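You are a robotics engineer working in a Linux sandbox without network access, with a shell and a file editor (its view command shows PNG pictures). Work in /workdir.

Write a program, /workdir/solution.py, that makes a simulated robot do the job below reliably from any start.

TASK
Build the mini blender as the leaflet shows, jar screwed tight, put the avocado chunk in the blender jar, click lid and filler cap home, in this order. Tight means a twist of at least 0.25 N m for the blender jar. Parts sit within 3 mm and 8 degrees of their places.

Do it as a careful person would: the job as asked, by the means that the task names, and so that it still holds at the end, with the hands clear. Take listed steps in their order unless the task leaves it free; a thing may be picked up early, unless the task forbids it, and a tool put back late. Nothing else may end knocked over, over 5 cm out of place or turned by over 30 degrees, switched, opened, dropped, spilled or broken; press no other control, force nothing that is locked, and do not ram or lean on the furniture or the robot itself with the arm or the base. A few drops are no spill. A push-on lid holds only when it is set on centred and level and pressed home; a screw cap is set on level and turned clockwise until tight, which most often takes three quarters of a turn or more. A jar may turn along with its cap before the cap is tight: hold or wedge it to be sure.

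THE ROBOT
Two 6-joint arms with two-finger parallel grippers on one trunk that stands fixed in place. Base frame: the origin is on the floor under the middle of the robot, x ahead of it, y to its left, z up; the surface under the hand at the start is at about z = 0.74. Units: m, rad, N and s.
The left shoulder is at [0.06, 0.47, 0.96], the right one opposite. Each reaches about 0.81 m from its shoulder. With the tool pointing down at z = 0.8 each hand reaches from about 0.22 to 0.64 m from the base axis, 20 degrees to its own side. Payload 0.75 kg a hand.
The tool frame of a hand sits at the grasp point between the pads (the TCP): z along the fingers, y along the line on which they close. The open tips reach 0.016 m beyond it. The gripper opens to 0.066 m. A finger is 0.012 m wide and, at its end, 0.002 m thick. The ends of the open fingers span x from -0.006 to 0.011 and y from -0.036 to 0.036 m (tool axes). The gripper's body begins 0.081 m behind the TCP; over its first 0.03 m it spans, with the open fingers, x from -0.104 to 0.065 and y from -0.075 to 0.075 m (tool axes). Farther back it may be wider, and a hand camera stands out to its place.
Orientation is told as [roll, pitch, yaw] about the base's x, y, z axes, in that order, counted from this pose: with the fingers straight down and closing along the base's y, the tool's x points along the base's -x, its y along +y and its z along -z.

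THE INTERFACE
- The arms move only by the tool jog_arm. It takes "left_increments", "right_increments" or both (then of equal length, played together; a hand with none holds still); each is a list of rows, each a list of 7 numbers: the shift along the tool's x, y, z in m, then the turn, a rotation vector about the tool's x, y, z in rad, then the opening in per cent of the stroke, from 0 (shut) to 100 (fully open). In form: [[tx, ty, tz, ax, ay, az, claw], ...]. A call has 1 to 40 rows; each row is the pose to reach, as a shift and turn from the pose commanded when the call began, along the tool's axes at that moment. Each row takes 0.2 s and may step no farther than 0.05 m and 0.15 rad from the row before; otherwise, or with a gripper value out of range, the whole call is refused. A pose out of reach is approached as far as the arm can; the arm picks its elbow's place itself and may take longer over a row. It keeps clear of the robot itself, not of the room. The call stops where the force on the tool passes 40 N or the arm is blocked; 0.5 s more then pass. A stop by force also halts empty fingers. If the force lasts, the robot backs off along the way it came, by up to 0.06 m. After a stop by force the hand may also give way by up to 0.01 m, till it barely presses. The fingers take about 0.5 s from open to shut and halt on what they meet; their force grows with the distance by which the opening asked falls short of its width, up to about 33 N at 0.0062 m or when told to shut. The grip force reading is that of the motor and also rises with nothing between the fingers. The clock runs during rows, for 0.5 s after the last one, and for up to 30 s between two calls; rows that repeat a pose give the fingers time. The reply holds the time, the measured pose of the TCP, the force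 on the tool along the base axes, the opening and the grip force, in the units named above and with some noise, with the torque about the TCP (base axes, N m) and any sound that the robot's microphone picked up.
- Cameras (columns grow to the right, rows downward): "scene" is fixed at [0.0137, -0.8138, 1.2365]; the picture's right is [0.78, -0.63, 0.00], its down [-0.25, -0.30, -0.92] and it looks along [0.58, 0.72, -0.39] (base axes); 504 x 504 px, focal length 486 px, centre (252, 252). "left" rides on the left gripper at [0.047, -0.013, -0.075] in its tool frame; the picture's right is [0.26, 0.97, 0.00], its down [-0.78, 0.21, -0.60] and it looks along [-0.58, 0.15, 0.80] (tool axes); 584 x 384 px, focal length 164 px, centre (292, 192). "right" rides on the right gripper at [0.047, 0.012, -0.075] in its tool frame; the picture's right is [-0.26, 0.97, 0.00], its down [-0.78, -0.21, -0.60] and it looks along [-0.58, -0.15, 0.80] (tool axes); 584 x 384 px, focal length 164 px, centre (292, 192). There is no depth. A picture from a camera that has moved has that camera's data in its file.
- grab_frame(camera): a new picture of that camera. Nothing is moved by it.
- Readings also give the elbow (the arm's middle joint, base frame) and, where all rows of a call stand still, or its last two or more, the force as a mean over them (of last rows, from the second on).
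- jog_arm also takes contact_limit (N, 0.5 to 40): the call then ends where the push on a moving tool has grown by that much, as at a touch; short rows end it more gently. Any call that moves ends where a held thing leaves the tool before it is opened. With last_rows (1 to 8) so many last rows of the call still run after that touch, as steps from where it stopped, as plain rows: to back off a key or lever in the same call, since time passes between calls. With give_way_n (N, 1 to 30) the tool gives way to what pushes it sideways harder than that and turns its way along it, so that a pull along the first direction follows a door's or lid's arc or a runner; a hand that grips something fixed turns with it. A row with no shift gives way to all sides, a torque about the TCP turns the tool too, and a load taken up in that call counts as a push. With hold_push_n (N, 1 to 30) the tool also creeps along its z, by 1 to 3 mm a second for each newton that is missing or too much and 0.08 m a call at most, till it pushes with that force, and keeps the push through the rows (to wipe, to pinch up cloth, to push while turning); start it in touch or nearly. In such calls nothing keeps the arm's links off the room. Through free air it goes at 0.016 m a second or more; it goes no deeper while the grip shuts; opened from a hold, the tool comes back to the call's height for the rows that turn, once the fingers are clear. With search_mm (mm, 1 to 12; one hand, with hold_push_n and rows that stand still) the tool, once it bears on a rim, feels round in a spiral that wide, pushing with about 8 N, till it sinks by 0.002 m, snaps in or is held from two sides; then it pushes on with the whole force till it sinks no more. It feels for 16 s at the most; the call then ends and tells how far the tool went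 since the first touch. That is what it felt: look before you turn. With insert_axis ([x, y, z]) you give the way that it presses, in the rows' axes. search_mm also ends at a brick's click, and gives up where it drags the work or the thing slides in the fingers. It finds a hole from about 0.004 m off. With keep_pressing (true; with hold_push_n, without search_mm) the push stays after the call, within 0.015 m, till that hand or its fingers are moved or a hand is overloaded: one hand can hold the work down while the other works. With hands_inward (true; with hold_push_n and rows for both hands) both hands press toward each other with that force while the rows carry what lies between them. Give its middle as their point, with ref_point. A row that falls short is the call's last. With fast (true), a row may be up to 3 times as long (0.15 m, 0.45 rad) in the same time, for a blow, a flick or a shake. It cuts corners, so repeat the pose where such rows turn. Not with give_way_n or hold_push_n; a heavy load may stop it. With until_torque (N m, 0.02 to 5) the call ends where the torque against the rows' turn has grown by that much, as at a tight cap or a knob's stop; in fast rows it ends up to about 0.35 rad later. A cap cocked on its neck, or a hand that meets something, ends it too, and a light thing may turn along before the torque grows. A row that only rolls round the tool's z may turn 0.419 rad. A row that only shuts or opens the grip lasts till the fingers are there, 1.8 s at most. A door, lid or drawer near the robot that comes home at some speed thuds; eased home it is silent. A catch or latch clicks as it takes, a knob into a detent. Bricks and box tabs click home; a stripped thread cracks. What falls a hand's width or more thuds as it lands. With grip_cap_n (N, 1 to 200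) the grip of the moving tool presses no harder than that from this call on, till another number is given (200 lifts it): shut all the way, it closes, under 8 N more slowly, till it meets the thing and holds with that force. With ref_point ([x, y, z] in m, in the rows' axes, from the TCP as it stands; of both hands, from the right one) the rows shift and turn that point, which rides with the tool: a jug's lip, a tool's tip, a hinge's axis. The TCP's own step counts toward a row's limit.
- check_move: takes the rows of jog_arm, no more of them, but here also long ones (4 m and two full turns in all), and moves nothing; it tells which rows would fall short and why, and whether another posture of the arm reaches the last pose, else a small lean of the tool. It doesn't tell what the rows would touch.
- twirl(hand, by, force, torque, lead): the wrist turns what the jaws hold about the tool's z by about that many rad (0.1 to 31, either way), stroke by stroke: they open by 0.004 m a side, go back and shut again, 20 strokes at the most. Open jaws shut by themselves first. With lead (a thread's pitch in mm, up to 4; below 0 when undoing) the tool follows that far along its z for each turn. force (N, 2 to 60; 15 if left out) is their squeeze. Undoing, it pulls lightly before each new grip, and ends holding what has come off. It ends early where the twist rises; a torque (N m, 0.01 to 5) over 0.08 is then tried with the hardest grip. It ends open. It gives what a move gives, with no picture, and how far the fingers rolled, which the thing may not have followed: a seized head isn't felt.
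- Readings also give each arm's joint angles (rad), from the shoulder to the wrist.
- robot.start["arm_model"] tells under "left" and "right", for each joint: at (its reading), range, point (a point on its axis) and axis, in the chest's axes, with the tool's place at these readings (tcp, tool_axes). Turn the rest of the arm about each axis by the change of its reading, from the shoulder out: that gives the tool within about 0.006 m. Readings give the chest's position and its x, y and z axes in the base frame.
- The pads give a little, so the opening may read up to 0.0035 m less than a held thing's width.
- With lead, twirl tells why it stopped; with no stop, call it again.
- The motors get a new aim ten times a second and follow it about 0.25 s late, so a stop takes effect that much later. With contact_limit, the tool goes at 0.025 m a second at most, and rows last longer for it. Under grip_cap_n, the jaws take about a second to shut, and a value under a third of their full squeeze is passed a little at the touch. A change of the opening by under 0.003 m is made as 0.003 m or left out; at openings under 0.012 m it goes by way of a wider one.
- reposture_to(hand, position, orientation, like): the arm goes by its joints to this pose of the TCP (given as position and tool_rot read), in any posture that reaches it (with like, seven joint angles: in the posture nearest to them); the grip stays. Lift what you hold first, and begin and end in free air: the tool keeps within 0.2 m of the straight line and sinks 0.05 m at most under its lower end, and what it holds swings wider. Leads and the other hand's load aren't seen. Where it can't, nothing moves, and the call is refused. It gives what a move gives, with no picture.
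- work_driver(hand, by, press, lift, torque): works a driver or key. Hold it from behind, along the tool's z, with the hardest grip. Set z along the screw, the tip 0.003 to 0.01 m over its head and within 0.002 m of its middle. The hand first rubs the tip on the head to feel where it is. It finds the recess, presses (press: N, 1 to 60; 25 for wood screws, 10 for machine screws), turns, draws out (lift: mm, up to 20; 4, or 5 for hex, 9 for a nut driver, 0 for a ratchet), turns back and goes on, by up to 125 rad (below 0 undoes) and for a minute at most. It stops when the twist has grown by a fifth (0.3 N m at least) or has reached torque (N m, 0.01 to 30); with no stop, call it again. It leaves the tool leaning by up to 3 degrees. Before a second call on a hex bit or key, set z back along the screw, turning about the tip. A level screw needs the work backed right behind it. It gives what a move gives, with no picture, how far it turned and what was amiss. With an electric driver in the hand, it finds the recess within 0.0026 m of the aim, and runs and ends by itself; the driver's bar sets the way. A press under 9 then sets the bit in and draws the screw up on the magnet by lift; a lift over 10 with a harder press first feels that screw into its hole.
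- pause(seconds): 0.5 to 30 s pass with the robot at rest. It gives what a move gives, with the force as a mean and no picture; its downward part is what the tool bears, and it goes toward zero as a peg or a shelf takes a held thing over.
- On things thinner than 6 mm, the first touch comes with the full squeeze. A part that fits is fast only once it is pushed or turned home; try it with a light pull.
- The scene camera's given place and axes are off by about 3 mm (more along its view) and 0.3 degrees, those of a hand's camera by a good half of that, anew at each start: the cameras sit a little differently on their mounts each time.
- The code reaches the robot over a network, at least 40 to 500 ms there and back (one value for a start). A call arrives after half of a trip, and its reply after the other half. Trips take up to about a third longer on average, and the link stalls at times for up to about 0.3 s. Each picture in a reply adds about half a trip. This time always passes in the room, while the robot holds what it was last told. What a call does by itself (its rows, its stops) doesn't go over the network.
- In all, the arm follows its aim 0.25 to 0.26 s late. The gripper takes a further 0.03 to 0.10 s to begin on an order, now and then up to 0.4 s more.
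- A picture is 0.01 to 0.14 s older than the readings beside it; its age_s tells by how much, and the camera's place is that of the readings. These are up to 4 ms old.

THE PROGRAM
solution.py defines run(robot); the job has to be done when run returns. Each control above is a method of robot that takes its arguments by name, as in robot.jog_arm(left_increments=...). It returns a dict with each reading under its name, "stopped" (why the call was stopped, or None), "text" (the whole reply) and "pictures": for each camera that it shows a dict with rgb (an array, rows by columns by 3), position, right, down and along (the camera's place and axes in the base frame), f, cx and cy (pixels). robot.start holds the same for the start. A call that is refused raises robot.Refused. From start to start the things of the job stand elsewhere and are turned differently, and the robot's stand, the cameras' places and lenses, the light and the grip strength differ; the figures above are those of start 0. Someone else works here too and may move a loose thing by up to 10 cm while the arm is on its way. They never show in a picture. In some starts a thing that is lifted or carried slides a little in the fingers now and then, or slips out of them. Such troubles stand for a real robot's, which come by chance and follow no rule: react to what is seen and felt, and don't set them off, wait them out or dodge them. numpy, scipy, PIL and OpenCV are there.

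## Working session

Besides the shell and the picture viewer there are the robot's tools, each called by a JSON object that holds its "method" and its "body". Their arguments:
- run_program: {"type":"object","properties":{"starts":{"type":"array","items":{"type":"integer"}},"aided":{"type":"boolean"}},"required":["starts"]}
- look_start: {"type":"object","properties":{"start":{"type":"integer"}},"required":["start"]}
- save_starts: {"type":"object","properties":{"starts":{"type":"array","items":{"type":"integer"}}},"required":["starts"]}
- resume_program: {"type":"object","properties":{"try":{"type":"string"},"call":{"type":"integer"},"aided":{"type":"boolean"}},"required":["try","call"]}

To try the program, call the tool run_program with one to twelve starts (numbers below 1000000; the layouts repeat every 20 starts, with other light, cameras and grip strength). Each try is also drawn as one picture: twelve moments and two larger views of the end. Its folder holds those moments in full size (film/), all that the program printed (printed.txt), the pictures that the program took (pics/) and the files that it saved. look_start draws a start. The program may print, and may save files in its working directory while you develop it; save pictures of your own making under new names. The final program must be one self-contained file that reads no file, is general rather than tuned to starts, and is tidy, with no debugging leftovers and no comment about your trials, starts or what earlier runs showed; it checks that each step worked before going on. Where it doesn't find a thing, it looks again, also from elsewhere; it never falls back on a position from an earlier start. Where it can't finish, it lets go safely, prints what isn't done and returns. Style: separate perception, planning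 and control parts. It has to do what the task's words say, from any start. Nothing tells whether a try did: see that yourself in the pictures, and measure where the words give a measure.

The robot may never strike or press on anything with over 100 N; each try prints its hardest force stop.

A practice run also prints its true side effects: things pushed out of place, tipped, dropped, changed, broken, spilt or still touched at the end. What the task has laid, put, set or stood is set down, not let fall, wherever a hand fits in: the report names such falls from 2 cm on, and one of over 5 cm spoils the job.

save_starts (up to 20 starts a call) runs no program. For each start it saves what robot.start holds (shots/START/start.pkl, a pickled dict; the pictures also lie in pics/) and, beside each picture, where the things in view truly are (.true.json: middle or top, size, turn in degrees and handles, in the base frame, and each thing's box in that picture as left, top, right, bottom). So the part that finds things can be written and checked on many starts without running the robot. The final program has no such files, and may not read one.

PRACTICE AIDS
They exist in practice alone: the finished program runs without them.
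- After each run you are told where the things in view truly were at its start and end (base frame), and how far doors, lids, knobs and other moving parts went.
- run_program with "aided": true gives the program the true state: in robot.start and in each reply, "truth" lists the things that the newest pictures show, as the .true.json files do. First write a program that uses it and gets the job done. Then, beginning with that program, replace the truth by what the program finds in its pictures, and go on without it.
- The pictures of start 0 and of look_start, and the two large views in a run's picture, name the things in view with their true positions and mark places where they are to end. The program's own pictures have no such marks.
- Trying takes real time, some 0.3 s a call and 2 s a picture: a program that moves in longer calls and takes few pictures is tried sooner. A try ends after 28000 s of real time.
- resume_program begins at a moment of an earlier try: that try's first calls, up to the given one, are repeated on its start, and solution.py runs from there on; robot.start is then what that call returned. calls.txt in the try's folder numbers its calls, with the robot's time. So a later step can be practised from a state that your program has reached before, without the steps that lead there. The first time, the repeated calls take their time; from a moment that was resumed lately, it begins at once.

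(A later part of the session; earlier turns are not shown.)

```bash
cd /workdir && cat src/g_job.py
```

```text
# ======================================================================================
# The job
# ======================================================================================

# Offsets from a tray's middle (y away from the robot's middle), rolls and tilts (degrees) of the first looks.
SURVEY = [((0.04, 0, 0.19), 0, 0), ((0.07, 0.05, 0.16), 50, 15), ((-0.02, -0.1, 0.2), -60, 0),
          ((-0.08, 0, 0.16), 100, 0), ((0.07, 0, 0.16), -110, 10), ((-0.1, 0.03, 0.2), 0, 30),
          ((-0.05, 0.08, 0.16), 150, 0)]
SEEN = 0.3  # the share of its outline that has to show for a thing to count as seen
ATTEMPTS = 3
TIGHT = 0.45  # N m


class Hold:
    """A thing in a hand, with its pose in the tool's axes."""

    def __init__(self, arm, part, pose):
        self.arm, self.part, self.origin = arm, part, pose
        self.grip = part.settled(inverse(arm.pose) @ pose)
        self.memorise(arm.look())
        arm.load = part.load

    @property
    def pose(self):
        return self.arm.pose @ self.grip

    @property
    def hang(self):
        """How far the thing reaches below the tool."""
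        return self.arm.pose[2, 3] - carry(self.pose, self.part.model.corners)[:, 2].min()

    def memorise(self, picture):
        self.imprint, self.first, self.slide = Imprint(picture, self.part.model.opaque, self.grip), self.grip, np.zeros(2)

    def measure(self):
        """Takes the thing's pose in the hand from its outline; it has to hang before a plain background."""
        picture = self.arm.look()
        grip, support = measure_pinched(self.part.model, self.grip, self.part.pinch, picture)
        if support > SEEN:
            self.grip = grip
        self.memorise(picture)

    def look(self, touched=False):
        """Takes a picture, follows any slide of the thing in the fingers, and leaves the thing out of the picture."""
        picture = self.arm.look()
        self.slide, motion = measure_slide(self.imprint, picture, self.part.pinch, self.slide,
                                           0.004 if touched else 0.01)
        self.grip = motion @ self.first
        for solid in self.part.model.opaque:
            picture.hide(carry(inverse(self.arm.mount) @ self.grip, solid.corners()))
        return picture


class Job:
    """Carries out the steps, checks each, and tries again where one fails."""

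    def __init__(self, robot):
        self.robot = robot
        self.arms = [Arm(robot, side) for side in ("left", "right")]
        self.bench = Bench([])
        self.busy = None  # the arm that is not parked
        self.hold = None

    # ---- getting about

    def hang(self, arm):
        return max(TIP[2], self.hold.hang if self.hold and self.hold.arm is arm else 0.0)

    def park(self, arm):
        spot = frame(arm.chain.shoulder + (0.27, 0, 0.02), FINGERS_DOWN)
        arm.travel(spot, max(0.95, passing_height(self.bench, arm.pose[:3, 3], spot[:3, 3], self.hang(arm))))
        self.busy = None

    def go(self, arm, target):
        if self.busy not in (None, arm):
            self.park(self.busy)
        self.busy = arm
        arm.travel(target, passing_height(self.bench, arm.pose[:3, 3], target[:3, 3], self.hang(arm)))

    def rise(self, arm, height):
        arm.move(arm.aloft(raised(arm.pose, height), 0.0), 8 * MM)

    # ---- finding things

    def survey(self):
        """Looks at both trays from several sides, calibrates the arms by them, and notes where things seem to be."""
        trays = find_trays(View(self.robot.start["pictures"]["scene"]))
        pictures = []
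        for arm in self.arms:
            arm.anchor()
            pictures.append(arm.look())
        self.park(self.arms[1])
        for arm, tray, side in zip(self.arms, trays, (1, -1)):
            for offset, roll, tilt in SURVEY:
                pose = outstretched(arm, tray[:3, 3] + np.multiply(offset, (1, side, 1)), side * roll * DEG, tilt * DEG)
                if pose is not None:
                    arm.swing(pose)
                    pictures.append(arm.look())
            self.park(arm)
        for reaches in ((40, 30, 20, 12, 8), NARROW):
            trays, support = calibrate(self.arms, pictures, trays, reaches)
        if support < 0.6:
            raise Setback("the trays do not show where they should")
        self.bench = Bench(trays)
        self.take_stock(pictures)

    def take_stock(self, pictures):
        blue, pink = (tray[:3, 3] for tray in self.bench.trays)
        zones = [((blue + pink) / 2, [BASE]), (pink, [JAR, LID, AVOCADO, CAP]),
                 (blue, [COLLAR, RING, COUPLING, KNOB, PLATE, BEATER])]
        for centre, models in zones:
            near = [picture for picture in pictures if np.linalg.norm(picture.pose[:2, 3] - centre[:2]) < 0.25]
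            for model in models:
                for pose, support in candidates(self.bench, model, near, centre, 0.23)[:1]:
                    if support > SEEN:
                        self.bench.loose[model] = pose
        for model in (BASE, JAR):
            if model not in self.bench.loose:
                self.find(model)

    def look_over(self, point, height, roll=0.0):
        """A picture from above the point, or None if it is out of reach."""
        arm = self.hold.arm if self.hold else min(self.arms, key=lambda arm: distance(arm, point))
        hang = self.hang(arm)
        level = max(TABLE_Z + max(0.09, height + 0.04) + hang, passing_height(self.bench, point, point, hang))
        pose = outstretched(arm, np.r_[point[:2], level], roll)
        if pose is None:
            return None
        self.go(arm, pose)
        return self.hold.look() if self.hold else arm.look()

    def find(self, model):
        """Looks for a thing, first where it was last believed to be, then ever farther from there."""
        blue, pink = (tray[:3, 3] for tray in self.bench.trays)
        last = self.bench.loose.pop(model, frame(pink if model in (JAR, LID, AVOCADO, CAP) else blue))[:3, 3]
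        spots = [np.array([x, y, TABLE_Z]) for x in blue[0] + np.array([-0.13, 0, 0.11])
                 for y in np.arange(pink[1] - 0.15, blue[1] + 0.25, 0.12)]
        for spot in [last] + sorted(spots, key=lambda spot: np.linalg.norm(spot - last))[:12]:
            picture = self.look_over(spot, model.height)
            if picture is None:
                continue
            for pose, support in candidates(self.bench, model, [picture], spot, 0.13)[:2]:
                closer = self.look_over(pose[:3, 3], model.height, 60 * DEG) if support > 0.7 * SEEN else None
                for pose, support in candidates(self.bench, model, [closer], pose[:3, 3], 0.02)[:1] if closer else []:
                    if support > SEEN:
                        self.bench.loose[model] = pose
                        return
        raise Setback(f"the {model.name} is not to be found")

    def approach(self, model, plan, hover):
        """Goes above a grasp and looks; plans anew until the thing is seen where the plan has it."""
        for _ in range(4):
            if model not in self.bench.loose:
                self.find(model)
            believed = self.bench.loose[model]
            arm, hand, *rest = plan()
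            if arm.width < STROKE - 3 * MM:
                arm.set_fingers(STROKE)
            self.go(arm, arm.aloft(raised(hand, hover), 0.0))
            pose, support = measure(model, believed, [arm.look()], reaches=WIDE)
            if support < SEEN:
                self.find(model)
                continue
            self.bench.loose[model] = pose
            change = twist_between(believed, pose)
            if np.linalg.norm(change[:3]) < 6 * MM and abs(change[5]) < 15 * DEG:
                return (arm, pose @ inverse(believed) @ hand, *rest)
        raise Setback(f"the {model.name} is not where it seems to be")

    def watch(self, host, picture):
        """Brings the poses of the base and of a thing on it up to date; tells whether they show."""
        base, pose, support, _ = measure_stack(self.bench, host, [picture], reaches=(8, 5, 3, 2, 1.5))
        if support < SEEN:
            return False
        self.bench.loose[BASE], self.bench.sitting[host] = base, pose
        return True

    # ---- handling things

    def draw_base(self):
        """Slides the base, held by its housing, to where both arms can work on it from above."""
        place = work_place(self.arms, self.bench)
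        if place is None:
            return

        def plan():
            arm, tilt = plan_drag(self.arms, self.bench, place)
            return arm, housing_grasp(self.bench.loose[BASE], tilt)

        arm, hand = self.approach(BASE, plan, 0.07)
        place = work_place(self.arms, self.bench)
        if place is None:
            return
        arm.move(raised(hand, 0.025))
        arm.settle(raised(hand, 0.025), 1.5 * MM)
        arm.move(hand, 0.01)
        arm.settle(hand, 1.5 * MM, 3)
        arm.set_fingers(0.0)
        if abs(arm.width - 54 * MM) > 5 * MM:
            arm.set_fingers(STROKE)
            raise Setback("the fingers missed the base")
        grip = inverse(arm.pose) @ self.bench.loose[BASE]
        arm.haul(place @ inverse(grip))
        arm.rest()
        pose = arm.pose @ grip
        self.bench.loose[BASE] = upright(*pose[:2, 3], place[2, 3], yaw_of(pose))
        arm.set_fingers(STROKE)
        self.rise(arm, 0.07)
        if not self.watch(BASE, arm.look()):
            self.find(BASE)

    def take(self, arm, part, hand):
        above = raised(hand, part.model.height - part.tip + 5 * MM)
        arm.set_fingers(part.opening)
        arm.move(above, 0.01)
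        arm.settle(above, 1.2 * MM)
        arm.move(hand, 4 * MM, free=False)
        arm.settle(hand, MM, 4)
        arm.set_fingers(part.closing, part.squeeze)
        if not part.load[0] < arm.width < part.load[1]:
            arm.set_fingers(part.opening)
            raise Setback("the fingers missed it")
        self.hold = Hold(arm, part, self.bench.loose.pop(part.model))
        self.rise(arm, 0.03)
        if part.model is JAR:
            self.hold.measure()

    def let_go(self):
        """Opens the fingers, draws them clear of the thing, and gives its pose."""
        arm, part, pose = self.hold.arm, self.hold.part, self.hold.pose
        self.hold = arm.load = None
        arm.rest()
        arm.set_fingers(part.release)
        self.rise(arm, part.model.height - part.tip + 8 * MM)
        return pose

    def insert(self, spin):
        """Carries the held part to its seat and lowers it in; where it is blocked, tries a little to the side."""
        hold = self.hold
        arm, part = hold.arm, hold.part

        def target(gap=0.0, shift=(0, 0)):
            seat = frame((*shift, gap)) @ part.seat_pose(self.bench)
            return seat @ upright(0, 0, 0, spin) @ inverse(hold.grip)

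        def lookout():
            pose = target(part.entry + 25 * MM)
            if part.model is LID:
                side = pose[:3, 1] * np.sign(pose[:3, 1] @ (arm.chain.shoulder - pose[:3, 3]))
                pose = frame(0.07 * side * (1, 1, 0)) @ pose
            return arm.aloft(pose, 0.0)

        self.go(arm, lookout())
        if not self.watch(part.host, hold.look()):
            self.find(BASE)
            self.go(arm, lookout())
            if not self.watch(part.host, hold.look()):
                raise Setback("its seat does not show")
        gap = part.entry + 4 * MM
        for count, shift in enumerate(np.array([(0, 0), (0, 0), (1.5, 0), (-1.5, 0), (0, 1.5), (0, -1.5)]) * MM):
            if part.model is JAR and np.any(np.abs(hold.slide) > (2 * MM, 1.5 * DEG)):
                self.go(arm, arm.aloft(raised(hold.origin @ inverse(hold.grip), 0.03), 0.0))
                hold.measure()
                self.go(arm, lookout())
            arm.move(target(gap + 4 * MM, shift), 8 * MM)
            picture = hold.look(count > 0)
            if part.model is not LID:
                self.watch(part.host, picture)
            arm.settle(target(gap, shift))
            arm.lower(target(0.0, shift))
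            if self.has_entered():
                return
        raise Setback("it does not go in")

    def has_entered(self):
        """Tells whether the held part, borne by something, is in its seat; a push fit is pushed on first."""
        hold = self.hold
        arm, part, clicks = hold.arm, hold.part, hold.arm.clicks
        seat = part.seat_pose(self.bench)
        hold.look(touched=True)
        height = hold.pose[2, 3] - seat[2, 3]
        if height < -8 * MM:
            raise Setback("its seat is not there")
        if part.pad is None or height > part.entered:
            return height < part.entered
        self.press_until_click(arm, clicks, (10, 15, 20, 25))
        arm.press(5)
        if arm.clicks > clicks:
            return True
        hold.look(touched=True)
        return np.linalg.norm(hold.pose[:2, 3] - seat[:2, 3]) < 4 * MM and lean_of(hold.pose) < 10 * DEG

    def press_until_click(self, arm, clicks, forces):
        for force in forces:
            if arm.clicks > clicks:
                break
            arm.press(force)

    def press_home(self, arm, part, clicks):
        """Presses on top of a push fit with the fingertips, and checks by click and height that it is home."""
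        opening, top = part.pad
        seat, axes = part.seat_pose(self.bench), arm.pose[:3, :3]
        tip = seat[:3, 3] + (top + TIP_HALF_WIDTH * abs(axes[2, 0])) * UP
        hand = frame(tip - axes @ TIP, axes)
        arm.set_fingers(opening)
        arm.settle(raised(hand, 7 * MM), MM)
        arm.lower(hand)
        arm.press(20)
        self.press_until_click(arm, clicks, (26, 31, 36, 44, 52))
        arm.press(5)
        height = arm.pose[2, 3] - hand[2, 3]
        arm.rest()
        self.rise(arm, 0.012)
        if abs(height) > (3 * MM if arm.clicks > clicks else MM):
            raise Setback("it does not click home")

    def inspect(self, arm, part):
        """Checks from above that the part lies on its seat."""
        self.rise(arm, 0.015)
        arm.set_fingers(STROKE)
        base, pose, _, support = measure_stack(self.bench, part.model, [arm.look()], (1.5 * MM, MM, 2 * DEG))
        off = np.linalg.norm(pose[:2, 3] - part.seat[:2])
        if support < 0.7 * SEEN or off > 3.5 * MM or lean_of(pose) > 7 * DEG:
            raise Setback("it is not seen on its seat")
        self.bench.loose[BASE], self.bench.fitted[part.model] = base, upright(*part.seat, yaw_of(pose))

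    # ---- the steps

    def fit(self, part):
        model, bench = part.model, self.bench
        if JAR not in bench.fitted:
            self.draw_base()
        hover = max(0.035, model.height - part.tip + 0.022)
        arm, hand, spin = self.approach(model, lambda: plan_fitting(self.arms, bench, part), hover)
        self.take(arm, part, hand)
        clicks = arm.clicks
        self.insert(spin)
        pose = self.let_go()
        bench.fitted[model] = upright(*part.seat, yaw_of(inverse(bench.loose[BASE]) @ pose))
        try:
            if part.pad is not None:
                self.press_home(arm, part, clicks)
            self.inspect(arm, part)
        except Setback:
            if arm.clicks == clicks:
                bench.loose[model] = bench.loose[BASE] @ bench.fitted.pop(model)
                raise

    def mouth(self):
        return carry(self.bench.loose[BASE], np.array([0, 0, self.bench.fitted[JAR][2, 3] + JAR.height]))

    def tighten(self):
        """Wedges the fingers into the jar's mouth and turns it clockwise, stroke by stroke, until it is tight."""
        arm = min(self.arms, key=lambda arm: mouth_tilt(arm, self.mouth()))
        tilt = mouth_tilt(arm, self.mouth())

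        def wedge(roll, lift=0.0):
            axes = tool_axes(bearing(arm, self.mouth()), tilt) @ turn((0, 0, roll))
            return frame(self.mouth() + lift * UP - axes @ (TIP - 11 * MM * UP), axes)

        self.go(arm, wedge(-2.5, 28 * MM))
        arm.set_fingers(52 * MM)
        if not self.watch(JAR, arm.look()):
            self.find(BASE)
            raise Setback("the jar is not where it was")
        turned, twist, force = 0.0, 0.0, 9.0
        for _ in range(5):
            roll = -2.5
            arm.swing(wedge(roll, 18 * MM))
            arm.settle(wedge(roll, 16 * MM), MM)
            if arm.lower(wedge(roll, -10 * MM)) < 0:
                raise Setback("the fingers find no hold in the jar")
            arm.press(force)
            start = arm.joints[5]
            while roll < 2.3 and twist < TIGHT:
                step = 0.03 if twist > 0.15 else 0.1 if turned + roll > 4.4 else 0.3
                force = min(force + (twist > 0.15), 22)
                lift = arm.pose[2, 3] - wedge(roll)[2, 3]
                path = arm.path([wedge(roll + share * step, lift) for share in (0.33, 0.67, 1, 1)])
                arm.play([arm.bear(joints, -force * UP) for joints in path])
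                roll, twist = roll + step, arm.twist
            angle = arm.clockwise * (arm.joints[5] - start)
            turned += angle
            self.bench.fitted[JAR] = self.bench.fitted[JAR] @ upright(0, 0, 0, -angle)
            arm.rest()
            arm.set_fingers(42 * MM)
            self.rise(arm, 0.022)
            arm.set_fingers(52 * MM)
            if twist >= TIGHT:
                self.bench.fitted[JAR][2, 3] = TIGHT_SEAT
                self.watch(JAR, arm.look())
                return
        raise Setback("it does not get tight")

    def fill(self):
        """Takes the chunk gently and lets it go as deep in the jar as the fingers fit."""
        part = CHUNK_PART
        arm, hand = self.approach(AVOCADO, lambda: plan_filling(self.arms, self.bench, part, self.mouth()), 0.04)
        self.take(arm, part, hand)

        def dip(depth):
            mouth = self.mouth()
            return hand_pose(mouth, bearing(arm, mouth), mouth_tilt(arm, mouth), depth)

        self.go(arm, dip(-20 * MM))
        if not self.watch(JAR, self.hold.look()):
            self.find(BASE)
            raise Setback("the jar is not where it was")
        arm.move(dip(0.0), 6 * MM)
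        arm.settle(dip(0.0), MM)
        arm.move(dip(31 * MM), 4 * MM, free=False)
        self.hold = arm.load = None
        arm.set_fingers(arm.width + 6 * MM, part.squeeze)
        arm.move(dip(-20 * MM), 6 * MM, free=False)
        arm.set_fingers(STROKE)
        picture = arm.look()
        self.watch(JAR, picture)
        if greenness(picture, self.mouth() - 0.07 * UP, 15 * MM) < 0.25:
            self.bench.loose[AVOCADO] = frame(self.mouth() * (1, 1, 0) + TABLE_Z * UP)
            raise Setback("it is not seen in the jar")

    def recover(self):
        """After a setback: sets down what is held where it was taken, and lifts the hand."""
        hold = self.hold
        if hold and hold.arm.load:
            try:
                self.go(hold.arm, hold.arm.aloft(raised(hold.origin @ inverse(hold.grip), 0.02), 0.0))
                hold.arm.lower(hold.origin @ inverse(hold.grip))
                pose = self.let_go()
                self.bench.loose[hold.part.model] = upright(*pose[:2, 3], hold.origin[2, 3], yaw_of(pose))
            except Setback as trouble:
                print(f"Setting down the {hold.part.model.name}: {trouble}.")
        if self.hold:
            pose = hold.arm.pose @ hold.grip
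            self.bench.loose[hold.part.model] = upright(*pose[:2, 3], self.bench.floor(pose[:3, 3]), yaw_of(pose))
            self.hold = hold.arm.load = None
            hold.arm.set_fingers(hold.part.release)
        if self.busy:
            self.busy.anchor()
            self.rise(self.busy, 0.03)

    def attempt(self, name, step):
        for _ in range(ATTEMPTS):
            try:
                if self.bench.trays and BASE not in self.bench.loose:
                    self.find(BASE)
                step()
                return True
            except Setback as trouble:
                print(f"{name}: {trouble}.")
            try:
                self.recover()
            except Setback as trouble:
                print(f"{name}, while recovering: {trouble}.")
        return False

    def steps(self):
        def fitting(part):
            return f"Fit the {part.model.name}", lambda: self.fit(part)

        return [("Look over the table", self.survey), *map(fitting, PARTS), fitting(JAR_PART),
                ("Screw the jar tight", self.tighten), ("Put the avocado chunk in", self.fill), *map(fitting, TOP_PARTS)]

    def work(self):
        steps = self.steps()
        while steps and self.attempt(*steps[0]):
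            steps.pop(0)
        if self.busy:
            self.attempt("Clear the hands", lambda: self.park(self.busy))
        print("Not done: " + "; ".join(name for name, _ in steps) + "." if steps else "The job is done.")


def run(robot):
    Job(robot).work()
```

```bash
cd /workdir && cat src/c_vision.py
```

```text
# ======================================================================================
# Perception: pictures, outlines and fitting
# ======================================================================================

# Colour weights whose sum is higher on a thing of that tone than on what surrounds it.
TONES = {
    "dark": (-0.33, -0.34, -0.33), "light": (0.33, 0.34, 0.33), "red": (1.0, -0.6, -0.4),
    "lime": (0.0, 1.0, -1.0), "yellow": (0.3, 0.7, -1.0), "blue": (-1.0, 0.2, 0.8),
    "pink": (0.7, -1.0, 0.3), "unblue": (1.0, -0.2, -0.8), "unlime": (0.0, -1.0, 1.0),
    "glass": (-3.0, 2.5, 0.0), "any": (0.0, 0.0, 0.0),
}

# Convex pieces that cover the finger on the tool's +y side when it is shut (mm, tool axes).
FINGER_HULLS = [
    [(7.7, 0, 16), (-1.8, 0, 16), (7.6, 2.1, 17), (-1.8, 2.1, 17), (18.5, 5, -35), (18.5, 24, -35), (-26, 7, -52),
     (-26, 22, -52)],
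    [(18.5, 5, -35), (25, 6, -44), (25, 6, -56), (18.5, 26, -35), (25, 36, -44), (25, 40, -56), (-26, 7, -52),
     (-21, 8, -70), (15, 8, -72), (15, 44, -72)],
]


class View:
    """A picture and the pose of its camera."""

    def __init__(self, data):
        self.rgb = cv2.GaussianBlur(np.asarray(data["rgb"], np.float32), (0, 0), 0.5)
        self.focal = data["f"]
        self.centre = np.array([data["cx"], data["cy"]]) - 0.5
        self.told_pose = camera_pose(data)
        self.clear = np.ones(self.rgb.shape[:2], np.uint8)

    @property
    def pose(self):
        return self.told_pose

    def pixels(self, points):
        """Where points given in the camera's axes show."""
        return self.centre + self.focal * points[..., :2] / np.maximum(points[..., 2:], 4 * MM)

    def project(self, points):
        return self.pixels(carry(inverse(self.pose), points))

    def rays(self, pixels):
        """The points at unit depth, in the camera's axes, that show at the pixels."""
        return np.c_[(pixels - self.centre) / self.focal, np.ones(len(pixels))]

    def sample(self, pixels, image=None):
        image = self.rgb if image is None else image
        grid = np.asarray(pixels, np.float32).reshape(len(pixels), -1, 2)
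        values = cv2.remap(image, grid[..., 0], grid[..., 1], cv2.INTER_LINEAR, borderMode=cv2.BORDER_REPLICATE)
        return values.reshape(np.shape(pixels)[:-1] + image.shape[2:])

    def shows(self, pixels):
        rows, columns = self.clear.shape
        at = np.rint(pixels).astype(int)
        inside = (at[..., 0] > 1) & (at[..., 0] < columns - 2) & (at[..., 1] > 1) & (at[..., 1] < rows - 2)
        return inside & (self.clear[at[..., 1].clip(0, rows - 1), at[..., 0].clip(0, columns - 1)] > 0)

    def hull(self, points):
        """The hull, in pixels, of points given in the camera's axes."""
        return cv2.convexHull(np.rint(self.pixels(points).clip(-3000, 3000)).astype(np.int32))

    def hide(self, points, margin=2):
        """Leaves out the hull of points given in the camera's axes."""
        hull = self.hull(points)
        cv2.fillConvexPoly(self.clear, hull, 0)
        cv2.polylines(self.clear, [hull], True, 0, 2 * margin)

    def plan(self, points):
        """The colours at a grid of points, and where the picture shows them."""
        local = carry(inverse(self.pose), points)
        pixels = self.pixels(local)
        return self.sample(pixels), self.shows(pixels) & (local[..., 2] > 0.5 * np.abs(local[..., 0]))


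class Picture(View):
    """A picture of a hand camera with the joint readings and the opening that belong to it."""

    def __init__(self, data, arm):
        super().__init__(data)
        self.arm = arm
        self.joints = arm.told.blend(arm.joints, self.told_pose @ inverse(arm.told_mount))
        self.width = arm.width
        self.hide_hand()

    @property
    def tool(self):
        return self.arm.chain.pose(self.joints)

    @property
    def pose(self):
        return self.tool @ self.arm.mount

    def hide_hand(self):
        self.clear[:] = 1
        for side in (1, -1):
            for hull in FINGER_HULLS:
                points = (np.array(hull) * MM + (0, self.width / 2, 0)) * (1, side, 1)
                self.hide(carry(inverse(self.arm.mount), points))
        self.clear[int(0.9 * len(self.clear)):] = 0


def camera_pose(data):
    axes = Rotation.from_matrix(np.c_[data["right"], data["down"], data["along"]]).as_matrix()
    return frame(data["position"], axes)


class Solid:
    """A profile swept round a rectangle, or round a point (all in mm).

    The profile lists (offset, height, tone) up the outside and down the inside; a tone belongs to the face
    that begins at its corner, and faces without one give no edges. Creases lists the corners whose edge
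    counts even where both of its faces show.
    """

    CELL = 0.25 * MM
    MARGIN = 12 * MM

    def __init__(self, profile, half=(0, 0), at=(0, 0, 0), yaw=0.0, creases=(), spacing=1.2, opaque=True):
        self.profile = np.array([corner[:2] for corner in profile], float) * MM
        self.tones = [corner[2] for corner in profile]
        self.half = np.array(half, float) * MM
        self.pose = upright(*(np.array(at, float) * MM), yaw)
        self.creases = creases
        self.spacing = spacing * MM
        self.opaque = opaque
        along = unit(np.roll(self.profile, -1, 0) - self.profile)
        self.along = along
        self.normals = np.c_[along[:, 1], -along[:, 0]]
        self.convex = np.sum(np.roll(self.normals, 1, 0) * along, 1) < 0
        self.core, self.outward = self._path()
        self.low = self.profile[:, 1].min() - self.MARGIN
        cells = np.rint((self.profile - (0, self.low)) / self.CELL).astype(np.int32)
        inside = cv2.fillPoly(np.zeros(cells.max(0)[::-1] + int(self.MARGIN / self.CELL), np.uint8), [cells], 1)
        self.depths = self.CELL * (cv2.distanceTransform(1 - inside, cv2.DIST_L2, 5)
                                   - cv2.distanceTransform(inside, cv2.DIST_L2, 5))

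    def _path(self):
        steps = int(np.clip(np.pi / 2 * self.profile[:, 0].max() / self.spacing, 4, 30))
        corners = self.half * np.array([(1, 1), (-1, 1), (-1, -1), (1, -1)])
        core, angles = [], []
        for k, corner in enumerate(corners):
            core += [corner] * steps
            angles += list((k + (np.arange(steps) + 0.5) / steps) * np.pi / 2)
            side = corners[(k + 1) % 4] - corner
            count = int(np.linalg.norm(side) / self.spacing)
            core += [corner + side * (i + 0.5) / count for i in range(count)]
            angles += [(k + 1) * np.pi / 2] * count
        return np.array(core), np.c_[np.cos(angles), np.sin(angles)]

    def _ring(self, corner):
        offset, height = self.profile[corner % len(self.profile)]
        return np.c_[self.core + offset * self.outward, np.full(len(self.core), height)]

    def _direction(self, vector):
        return np.c_[vector[0] * self.outward, np.full(len(self.core), vector[1])]

    def corners(self):
        return carry(self.pose, np.vstack([self._ring(i)[::3] for i in range(len(self.profile))]))

    def distance(self, points):
        """How far outside the solid the points are, up to the margin."""
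        local = carry(inverse(self.pose), points)
        offset = np.linalg.norm(np.maximum(np.abs(local[..., :2]) - self.half, 0), axis=-1)
        rows = np.rint((local[..., 2] - self.low) / self.CELL).astype(int).clip(0, self.depths.shape[0] - 1)
        columns = np.rint(offset / self.CELL).astype(int).clip(0, self.depths.shape[1] - 1)
        return self.depths[rows, columns]

    def edges(self, eye):
        """Rows of point, step to the next point, direction out of the toned face, and tone weights."""
        eye = carry(inverse(self.pose), eye)
        rings = [self._ring(i) for i in range(len(self.profile) + 1)]
        faces = [self._direction(normal) for normal in self.normals]
        facing = [np.sum(face * (eye - ring), 1) for face, ring in zip(faces, rings)]
        rows = [np.zeros((0, 12))]

        def add(points, steps, out, weights):
            rows.append(np.c_[points, steps, out, np.tile(weights, (len(points), 1))])

        for i, tone in enumerate(self.tones):
            ring, before = rings[i], self.tones[i - 1]
            steps = (np.roll(ring, -1, 0) - np.roll(ring, 1, 0)) / 2
            front, front_before = facing[i] > 0, facing[i - 1] > 0
            if self.convex[i] and self.profile[i, 0] > 0:
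                for chosen, shown in ((front & ~front_before, tone), (front_before & ~front, before)):
                    if shown:
                        add(ring[chosen], steps[chosen], (faces[i] + faces[i - 1])[chosen], TONES[shown])
            if i in self.creases:
                chosen = front & front_before
                weights = np.subtract(TONES[before or "any"], TONES[tone or "any"])
                add(ring[chosen], steps[chosen], self._direction(self.along[i])[chosen], weights)
            if tone and self.normals[i, 0] > 0.1:
                for k in np.nonzero(front != np.roll(front, 1))[0]:
                    share = facing[i][k] / (facing[i][k] - facing[i][k - 1])
                    low, high = (r[k] + share * (r[k - 1] - r[k]) for r in (ring, rings[i + 1]))
                    count = max(1, int(np.linalg.norm(high - low) / self.spacing))
                    points = low + np.outer((np.arange(count) + 0.5) / count, high - low)
                    add(points, np.tile((high - low) / count, (count, 1)), np.tile(faces[i][k], (count, 1)),
                        TONES[tone])
        rows = np.vstack(rows)
        axes = self.pose[:3, :3].T
        return np.c_[carry(self.pose, rows[:, :3]), rows[:, 3:6] @ axes, rows[:, 6:9] @ axes, rows[:, 9:]]


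class Stroke:
    """A straight edge (mm) with a toned face on the side away from `out`."""

    opaque = False

    def __init__(self, start, end, out, tone, count=30):
        start, end = np.array(start, float) * MM, np.array(end, float) * MM
        points = start + np.outer((np.arange(count) + 0.5) / count, end - start)
        self.rows = np.c_[points, np.tile(np.r_[(end - start) / count, out, TONES[tone]], (count, 1))]

    def corners(self):
        return self.rows[:, :3]

    def edges(self, eye):
        return self.rows


class Hoop(Stroke):
    """A level circle (mm) with a toned face inside it, or outside it."""

    def __init__(self, radius, height, tone, inside=True, count=80):
        angles = np.arange(count) * 2 * np.pi / count
        out = np.c_[np.cos(angles), np.sin(angles), np.zeros(count)]
        self.rows = np.c_[(radius * out + height * UP) * MM, np.cross(UP, out) * radius * MM * angles[1],
                          out if inside else -out, np.tile(TONES[tone], (count, 1))]


class Tube:
    """A straight round bar (mm)."""

    opaque = True

    def __init__(self, start, end, radius, tone):
        self.start, self.end, self.radius, self.tone = np.array(start) * MM, np.array(end) * MM, radius * MM, tone
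        self.length = np.linalg.norm(self.end - self.start)
        self.along = (self.end - self.start) / self.length

    def corners(self):
        spikes = 1.3 * self.radius * np.vstack([np.eye(3), -np.eye(3)])
        return np.vstack([self.start + spikes, self.end + spikes])

    def distance(self, points):
        nearest = self.start + np.clip((points - self.start) @ self.along, 0, self.length)[..., None] * self.along
        return np.linalg.norm(points - nearest, axis=-1) - self.radius

    def edges(self, eye):
        steps = np.arange(2 * MM, self.length - MM, 1.5 * MM)
        out = unit(np.cross(self.along, eye - self.start))
        return np.array([np.r_[self.start + step * self.along + side * self.radius * out, 1.5 * MM * self.along,
                               side * out, TONES[self.tone]] for step in steps for side in (1, -1)])


class Screen:
    """A solid at a pose, in the way of something else."""

    def __init__(self, solid, pose):
        self.solid, self.back, self.opaque = solid, inverse(pose), solid.opaque

    def distance(self, points):
        return self.solid.distance(carry(self.back, points))


def visible_edges(shape, eye, screens=()):
    """The edges of a list of solids that neither they nor the screens hide from the eye."""
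    rows = np.vstack([solid.edges(eye) for solid in shape])
    depths = np.r_[np.arange(1, 20, 1.0), np.arange(20, 90, 2.5)] * MM
    rays = rows[:, None, :3] + unit(eye - rows[:, :3])[:, None] * depths[:, None]
    hidden = np.zeros(len(rows), bool)
    for solid in [*shape, *screens]:
        if solid.opaque:
            hidden |= solid.distance(rays).min(1) < -0.6 * MM
    return rows[~hidden]


def edge_strength(colours, weights, gap):
    """The step of each row of colours in its tone, as a share of the brightness there."""
    steps = colours[:, :-gap] - colours[:, gap:]
    toned = np.einsum("ijk,ik->ij", steps, weights)
    plain = np.linalg.norm(steps, axis=2) / np.sqrt(3)
    return np.where(np.abs(weights).sum(1, keepdims=True) > 0, toned, plain)


class Sighting:
    """A shape in a picture; `place` maps the unknowns of a fit to the shape's pose in the camera's axes."""

    def __init__(self, picture, shape, place, screens=(), masked=True, jitter=(0.25 * MM, 0.06 * DEG)):
        self.picture, self.shape, self.place = picture, shape, place
        self.screens, self.masked = screens, masked
        self.firmness = np.diag(np.repeat(jitter, 3) ** -2.0)

    def outline(self, pose):
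        """Points, pixels, outward normals, tone weights and shares of the edges that should show."""
        picture = self.picture
        rows = visible_edges(self.shape, inverse(pose)[:3, 3], self.screens)
        points = carry(pose, rows[:, :3])
        pixels = picture.pixels(points)
        steps = picture.pixels(points + rows[:, 3:6] @ pose[:3, :3].T) - pixels
        normals = unit(steps[:, ::-1] * (1, -1))
        out = picture.pixels(points + MM * rows[:, 6:9] @ pose[:3, :3].T) - pixels
        normals *= np.sign(np.sum(normals * out, 1))[:, None]
        keep = (points[:, 2] > 15 * MM) & (np.linalg.norm(points, axis=1) < 0.5)
        if self.masked:
            keep &= picture.shows(pixels)
        shares = np.minimum(np.linalg.norm(steps, axis=1) / 2.5, 1)
        return rows[keep, :3], pixels[keep], normals[keep], rows[keep, 9:], shares[keep]

    def match(self, pose, reach):
        """Looks for each edge across its expected place."""
        self.points, pixels, self.normals, weights, self.shares = self.outline(pose)
        self.found, self.trust = pixels, np.zeros(len(pixels))
        if not len(pixels):
            return
        stride = 0.5 if reach < 9 else 1.0
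        gap = 3
        count = int(np.ceil(reach / stride)) + 2
        across = (np.arange(2 * count + gap + 1) - count - gap / 2) * stride
        lines = pixels[:, None] + self.normals[:, None] * across[:, None]
        colours = self.picture.sample(lines)
        strength = edge_strength(colours, weights, gap)
        offsets = across[:-gap] + gap * stride / 2
        peak = np.zeros(strength.shape, bool)
        peak[:, 1:-1] = (strength[:, 1:-1] >= strength[:, :-2]) & (strength[:, 1:-1] > strength[:, 2:])
        if self.masked:
            shown = self.picture.shows(lines)
            peak &= shown[:, :-gap] & shown[:, gap:]
        merit = np.where(peak, strength, 0) * np.exp(-0.5 * (offsets / reach) ** 2)
        best = merit.argmax(1).clip(1, len(offsets) - 2)
        index = np.arange(len(best))
        before, top, after = (strength[index, best + k] for k in (-1, 0, 1))
        fraction = (0.5 * (after - before) / np.maximum(2 * top - before - after, 1e-6)).clip(-1, 1)
        self.found = pixels + self.normals * (offsets[best] + fraction * stride)[:, None]
        contrast = top / (6 + 0.08 * colours[index, best + 1].mean(1))
        self.trust = np.where(merit[index, best] > 0, np.clip(contrast - 0.25, 0, 1), 0)

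    def misses(self, pose):
        return np.sum((self.picture.pixels(carry(pose, self.points)) - self.found) * self.normals, 1)

    def equations(self, pose, spread):
        """Normal equations for a twist of the shape, softened by the jitter of the picture's pose."""
        points = carry(pose, self.points)
        scale = self.picture.focal / points[:, 2:]
        slope = scale * np.c_[self.normals, -np.sum(self.normals * points[:, :2], 1) / points[:, 2]]
        slope = np.c_[slope, np.cross(points - pose[:3, 3], slope)]
        misses = self.misses(pose)
        weights = self.shares * self.trust / (1 + (misses / spread) ** 2) ** 2 / max(spread, 0.6) ** 2
        matrix, vector = slope.T @ (slope * weights[:, None]), slope.T @ (weights * misses)
        soften = self.firmness @ np.linalg.inv(matrix + self.firmness)
        return soften @ matrix, soften @ vector


class Fit:
    """Adjusts unknowns, each expected within its spread of zero, until the outlines lie on the pictures' edges."""

    def __init__(self, sightings, spreads, reaches=(6, 4, 2.5, 1.5)):
        spreads = np.array(spreads, float)
        scaled = np.zeros(len(spreads))
        for reach in reaches:
            slopes = []
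            for sighting in sightings:
                pose = sighting.place(scaled * spreads)
                sighting.match(pose, reach)
                slopes.append(np.array([twist_between(pose, sighting.place((scaled + step) * spreads))
                                        for step in 1e-3 * np.eye(len(spreads))]).T / 1e-3)
            for spread in (reach, 0.7 * reach, 0.5 * reach, 0.5 * reach):
                matrix, vector = np.eye(len(spreads)), scaled.copy()
                for sighting, slope in zip(sightings, slopes):
                    own_matrix, own_vector = sighting.equations(sighting.place(scaled * spreads), spread)
                    matrix += slope.T @ own_matrix @ slope
                    vector += slope.T @ own_vector
                scaled -= np.linalg.solve(matrix, vector)
        self.sightings = sightings
        self.values = scaled * spreads
        self.doubts = np.sqrt(np.diag(np.linalg.inv(matrix))) * spreads

    def support(self, sightings=None):
        """The share of the outlines that lies on edges; short outlines count for less."""
        expected = matched = 0.0
        for sighting in sightings or self.sightings:
            close = np.abs(sighting.misses(sighting.place(self.values))) < 1
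            expected += sighting.shares.sum()
            matched += np.sum(sighting.shares * np.minimum(2 * sighting.trust, 1) * close)
        return matched / max(expected, 20.0)


def gradients(colours, floor):
    """The slopes of the colours along the columns and the rows, as shares of what counts as a faint edge."""
    scale = 8 * (0.8 + 0.012 * floor)[..., None]
    return [cv2.Sobel(colours, -1, *order) / scale for order in ((1, 0), (0, 1))]


def line_field(across, along):
    """The doubled direction of the edges, whichever side is brighter; its length nears 1 on clear ones."""
    field = np.dstack([(across ** 2 - along ** 2).mean(2), 2 * (across * along).mean(2)])
    return field / (1 + (across ** 2 + along ** 2).mean(2, keepdims=True))


class Imprint:
    """The edges that a held shape shows in a picture, as points in the tool's axes."""

    def __init__(self, picture, shape, grip):
        pose = inverse(picture.arm.mount) @ grip
        mask = np.zeros_like(picture.clear)
        for solid in shape:
            cv2.fillConvexPoly(mask, picture.hull(carry(pose, solid.corners())), 1)
        field = self._field(picture) * cv2.dilate(mask, np.ones((5, 5), np.uint8))[..., None]
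        at = np.argwhere(np.linalg.norm(field, axis=2) > 0.3)
        at = at[::len(at) // 1500 + 1]
        outline = carry(pose, visible_edges(shape, inverse(pose)[:3, 3])[:, :3])
        depths = outline[cKDTree(picture.pixels(outline)).query(at[:, ::-1])[1], 2:]
        self.points = carry(picture.arm.mount, picture.rays(at[:, ::-1]) * depths)
        self.field = field[at[:, 0], at[:, 1]]

    @staticmethod
    def _field(picture):
        colours = cv2.GaussianBlur(picture.rgb, (0, 0), 0.6)
        return line_field(*gradients(colours, cv2.GaussianBlur(colours.mean(2), (0, 0), 2))) * picture.clear[..., None]

    def likeness(self, picture, motions):
        """How well a later picture agrees with each of the motions in the tool's axes."""
        view = inverse(picture.arm.mount)
        pixels = np.array([picture.pixels(carry(view @ motion, self.points)) for motion in motions])
        return np.einsum("ijk,jk->i", picture.sample(pixels, self._field(picture)), self.field) / np.sum(self.field ** 2)


class Mark:
    """The rim of a level face (mm): a rectangle with rounded corners, or a circle, of one tone."""

    def __init__(self, radius, height, tone, half=(0, 0), at=(0, 0), yaw=0.0, weight=1.0):
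        rim = Solid([(0, 0, None), (radius, 0, None), (0, 1, None)], half, spacing=0.5)
        axes = turn((0, 0, yaw))[:2, :2].T
        self.points = (rim.core + radius * MM * rim.outward) @ axes + np.array(at) * MM
        self.normals = rim.outward @ axes
        lengths = np.linalg.norm(self.points - np.roll(self.points, 1, 0), axis=1)
        self.weights = weight * lengths / lengths.sum()
        self.height, self.tone = height * MM, tone

    def kernels(self, yaw, cell):
        axes = turn((0, 0, yaw))[:2, :2].T
        cells, normals = np.rint(self.points @ axes / cell).astype(int), self.normals @ axes
        if self.tone == "any":
            normals = np.c_[normals[:, 0] ** 2 - normals[:, 1] ** 2, 2 * normals[:, 0] * normals[:, 1]]
        middle = np.abs(cells).max()
        kernels = np.zeros((2 * middle + 1, 2 * middle + 1, 2), np.float32)
        np.add.at(kernels, (cells[:, 1] + middle, cells[:, 0] + middle), normals * self.weights[:, None])
        return kernels


def edge_field(views, points, tone):
    """The outward direction of the edges of a tone over a level grid, as agreed on by the views."""
    total, count = np.zeros(points.shape[:2] + (2,), np.float32), np.zeros(points.shape[:2], np.float32)
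    for view in views:
        colours, shown = view.plan(points)
        shown = cv2.erode(shown.astype(np.uint8), np.ones((3, 3), np.uint8))
        colours = cv2.GaussianBlur(colours, (0, 0), 0.9)
        across, along = gradients(colours, colours.mean(2))
        if tone == "any":
            field = line_field(across, along)
        else:
            field = -np.dstack([across @ np.float32(TONES[tone]), along @ np.float32(TONES[tone])])
            field /= np.sqrt(1 + np.sum(field ** 2, 2, keepdims=True))
        total += field * shown[..., None]
        count += shown
    return total / np.maximum(count, 1)[..., None]


def search(views, marks, centre, radius, floor, yaws=(0.0,), cell=MM, count=4):
    """The upright poses near the centre where the marks fit best, with their scores; floor gives the heights."""
    margin = max(np.linalg.norm(mark.points, axis=1).max() for mark in marks)
    steps = np.arange(-radius - margin, radius + margin, cell)
    grid = np.dstack(np.meshgrid(centre[0] + steps, centre[1] + steps))
    heights = floor(grid)
    fields = {key: edge_field(views, np.dstack([grid, heights + key[0]]), key[1])
              for key in {(mark.height, mark.tone) for mark in marks}}
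    scores = np.zeros((len(yaws),) + heights.shape, np.float32)
    for score, yaw in zip(scores, yaws):
        for mark in marks:
            field, kernels = fields[mark.height, mark.tone], mark.kernels(yaw, cell)
            for k in (0, 1):
                score += cv2.filter2D(field[..., k], -1, kernels[..., k], borderType=cv2.BORDER_CONSTANT)
    best = scores.max(0) / sum(mark.weights.sum() for mark in marks)
    best[np.linalg.norm(grid - centre[:2], axis=2) > radius] = -1
    found = []
    for _ in range(count):
        at = np.unravel_index(best.argmax(), best.shape)
        if best[at] > 0:
            found.append((best[at], upright(*grid[at], heights[at], yaws[scores[:, at[0], at[1]].argmax()])))
        best[np.linalg.norm(grid - grid[at], axis=2) < 0.8 * margin] = -1
    return found
```

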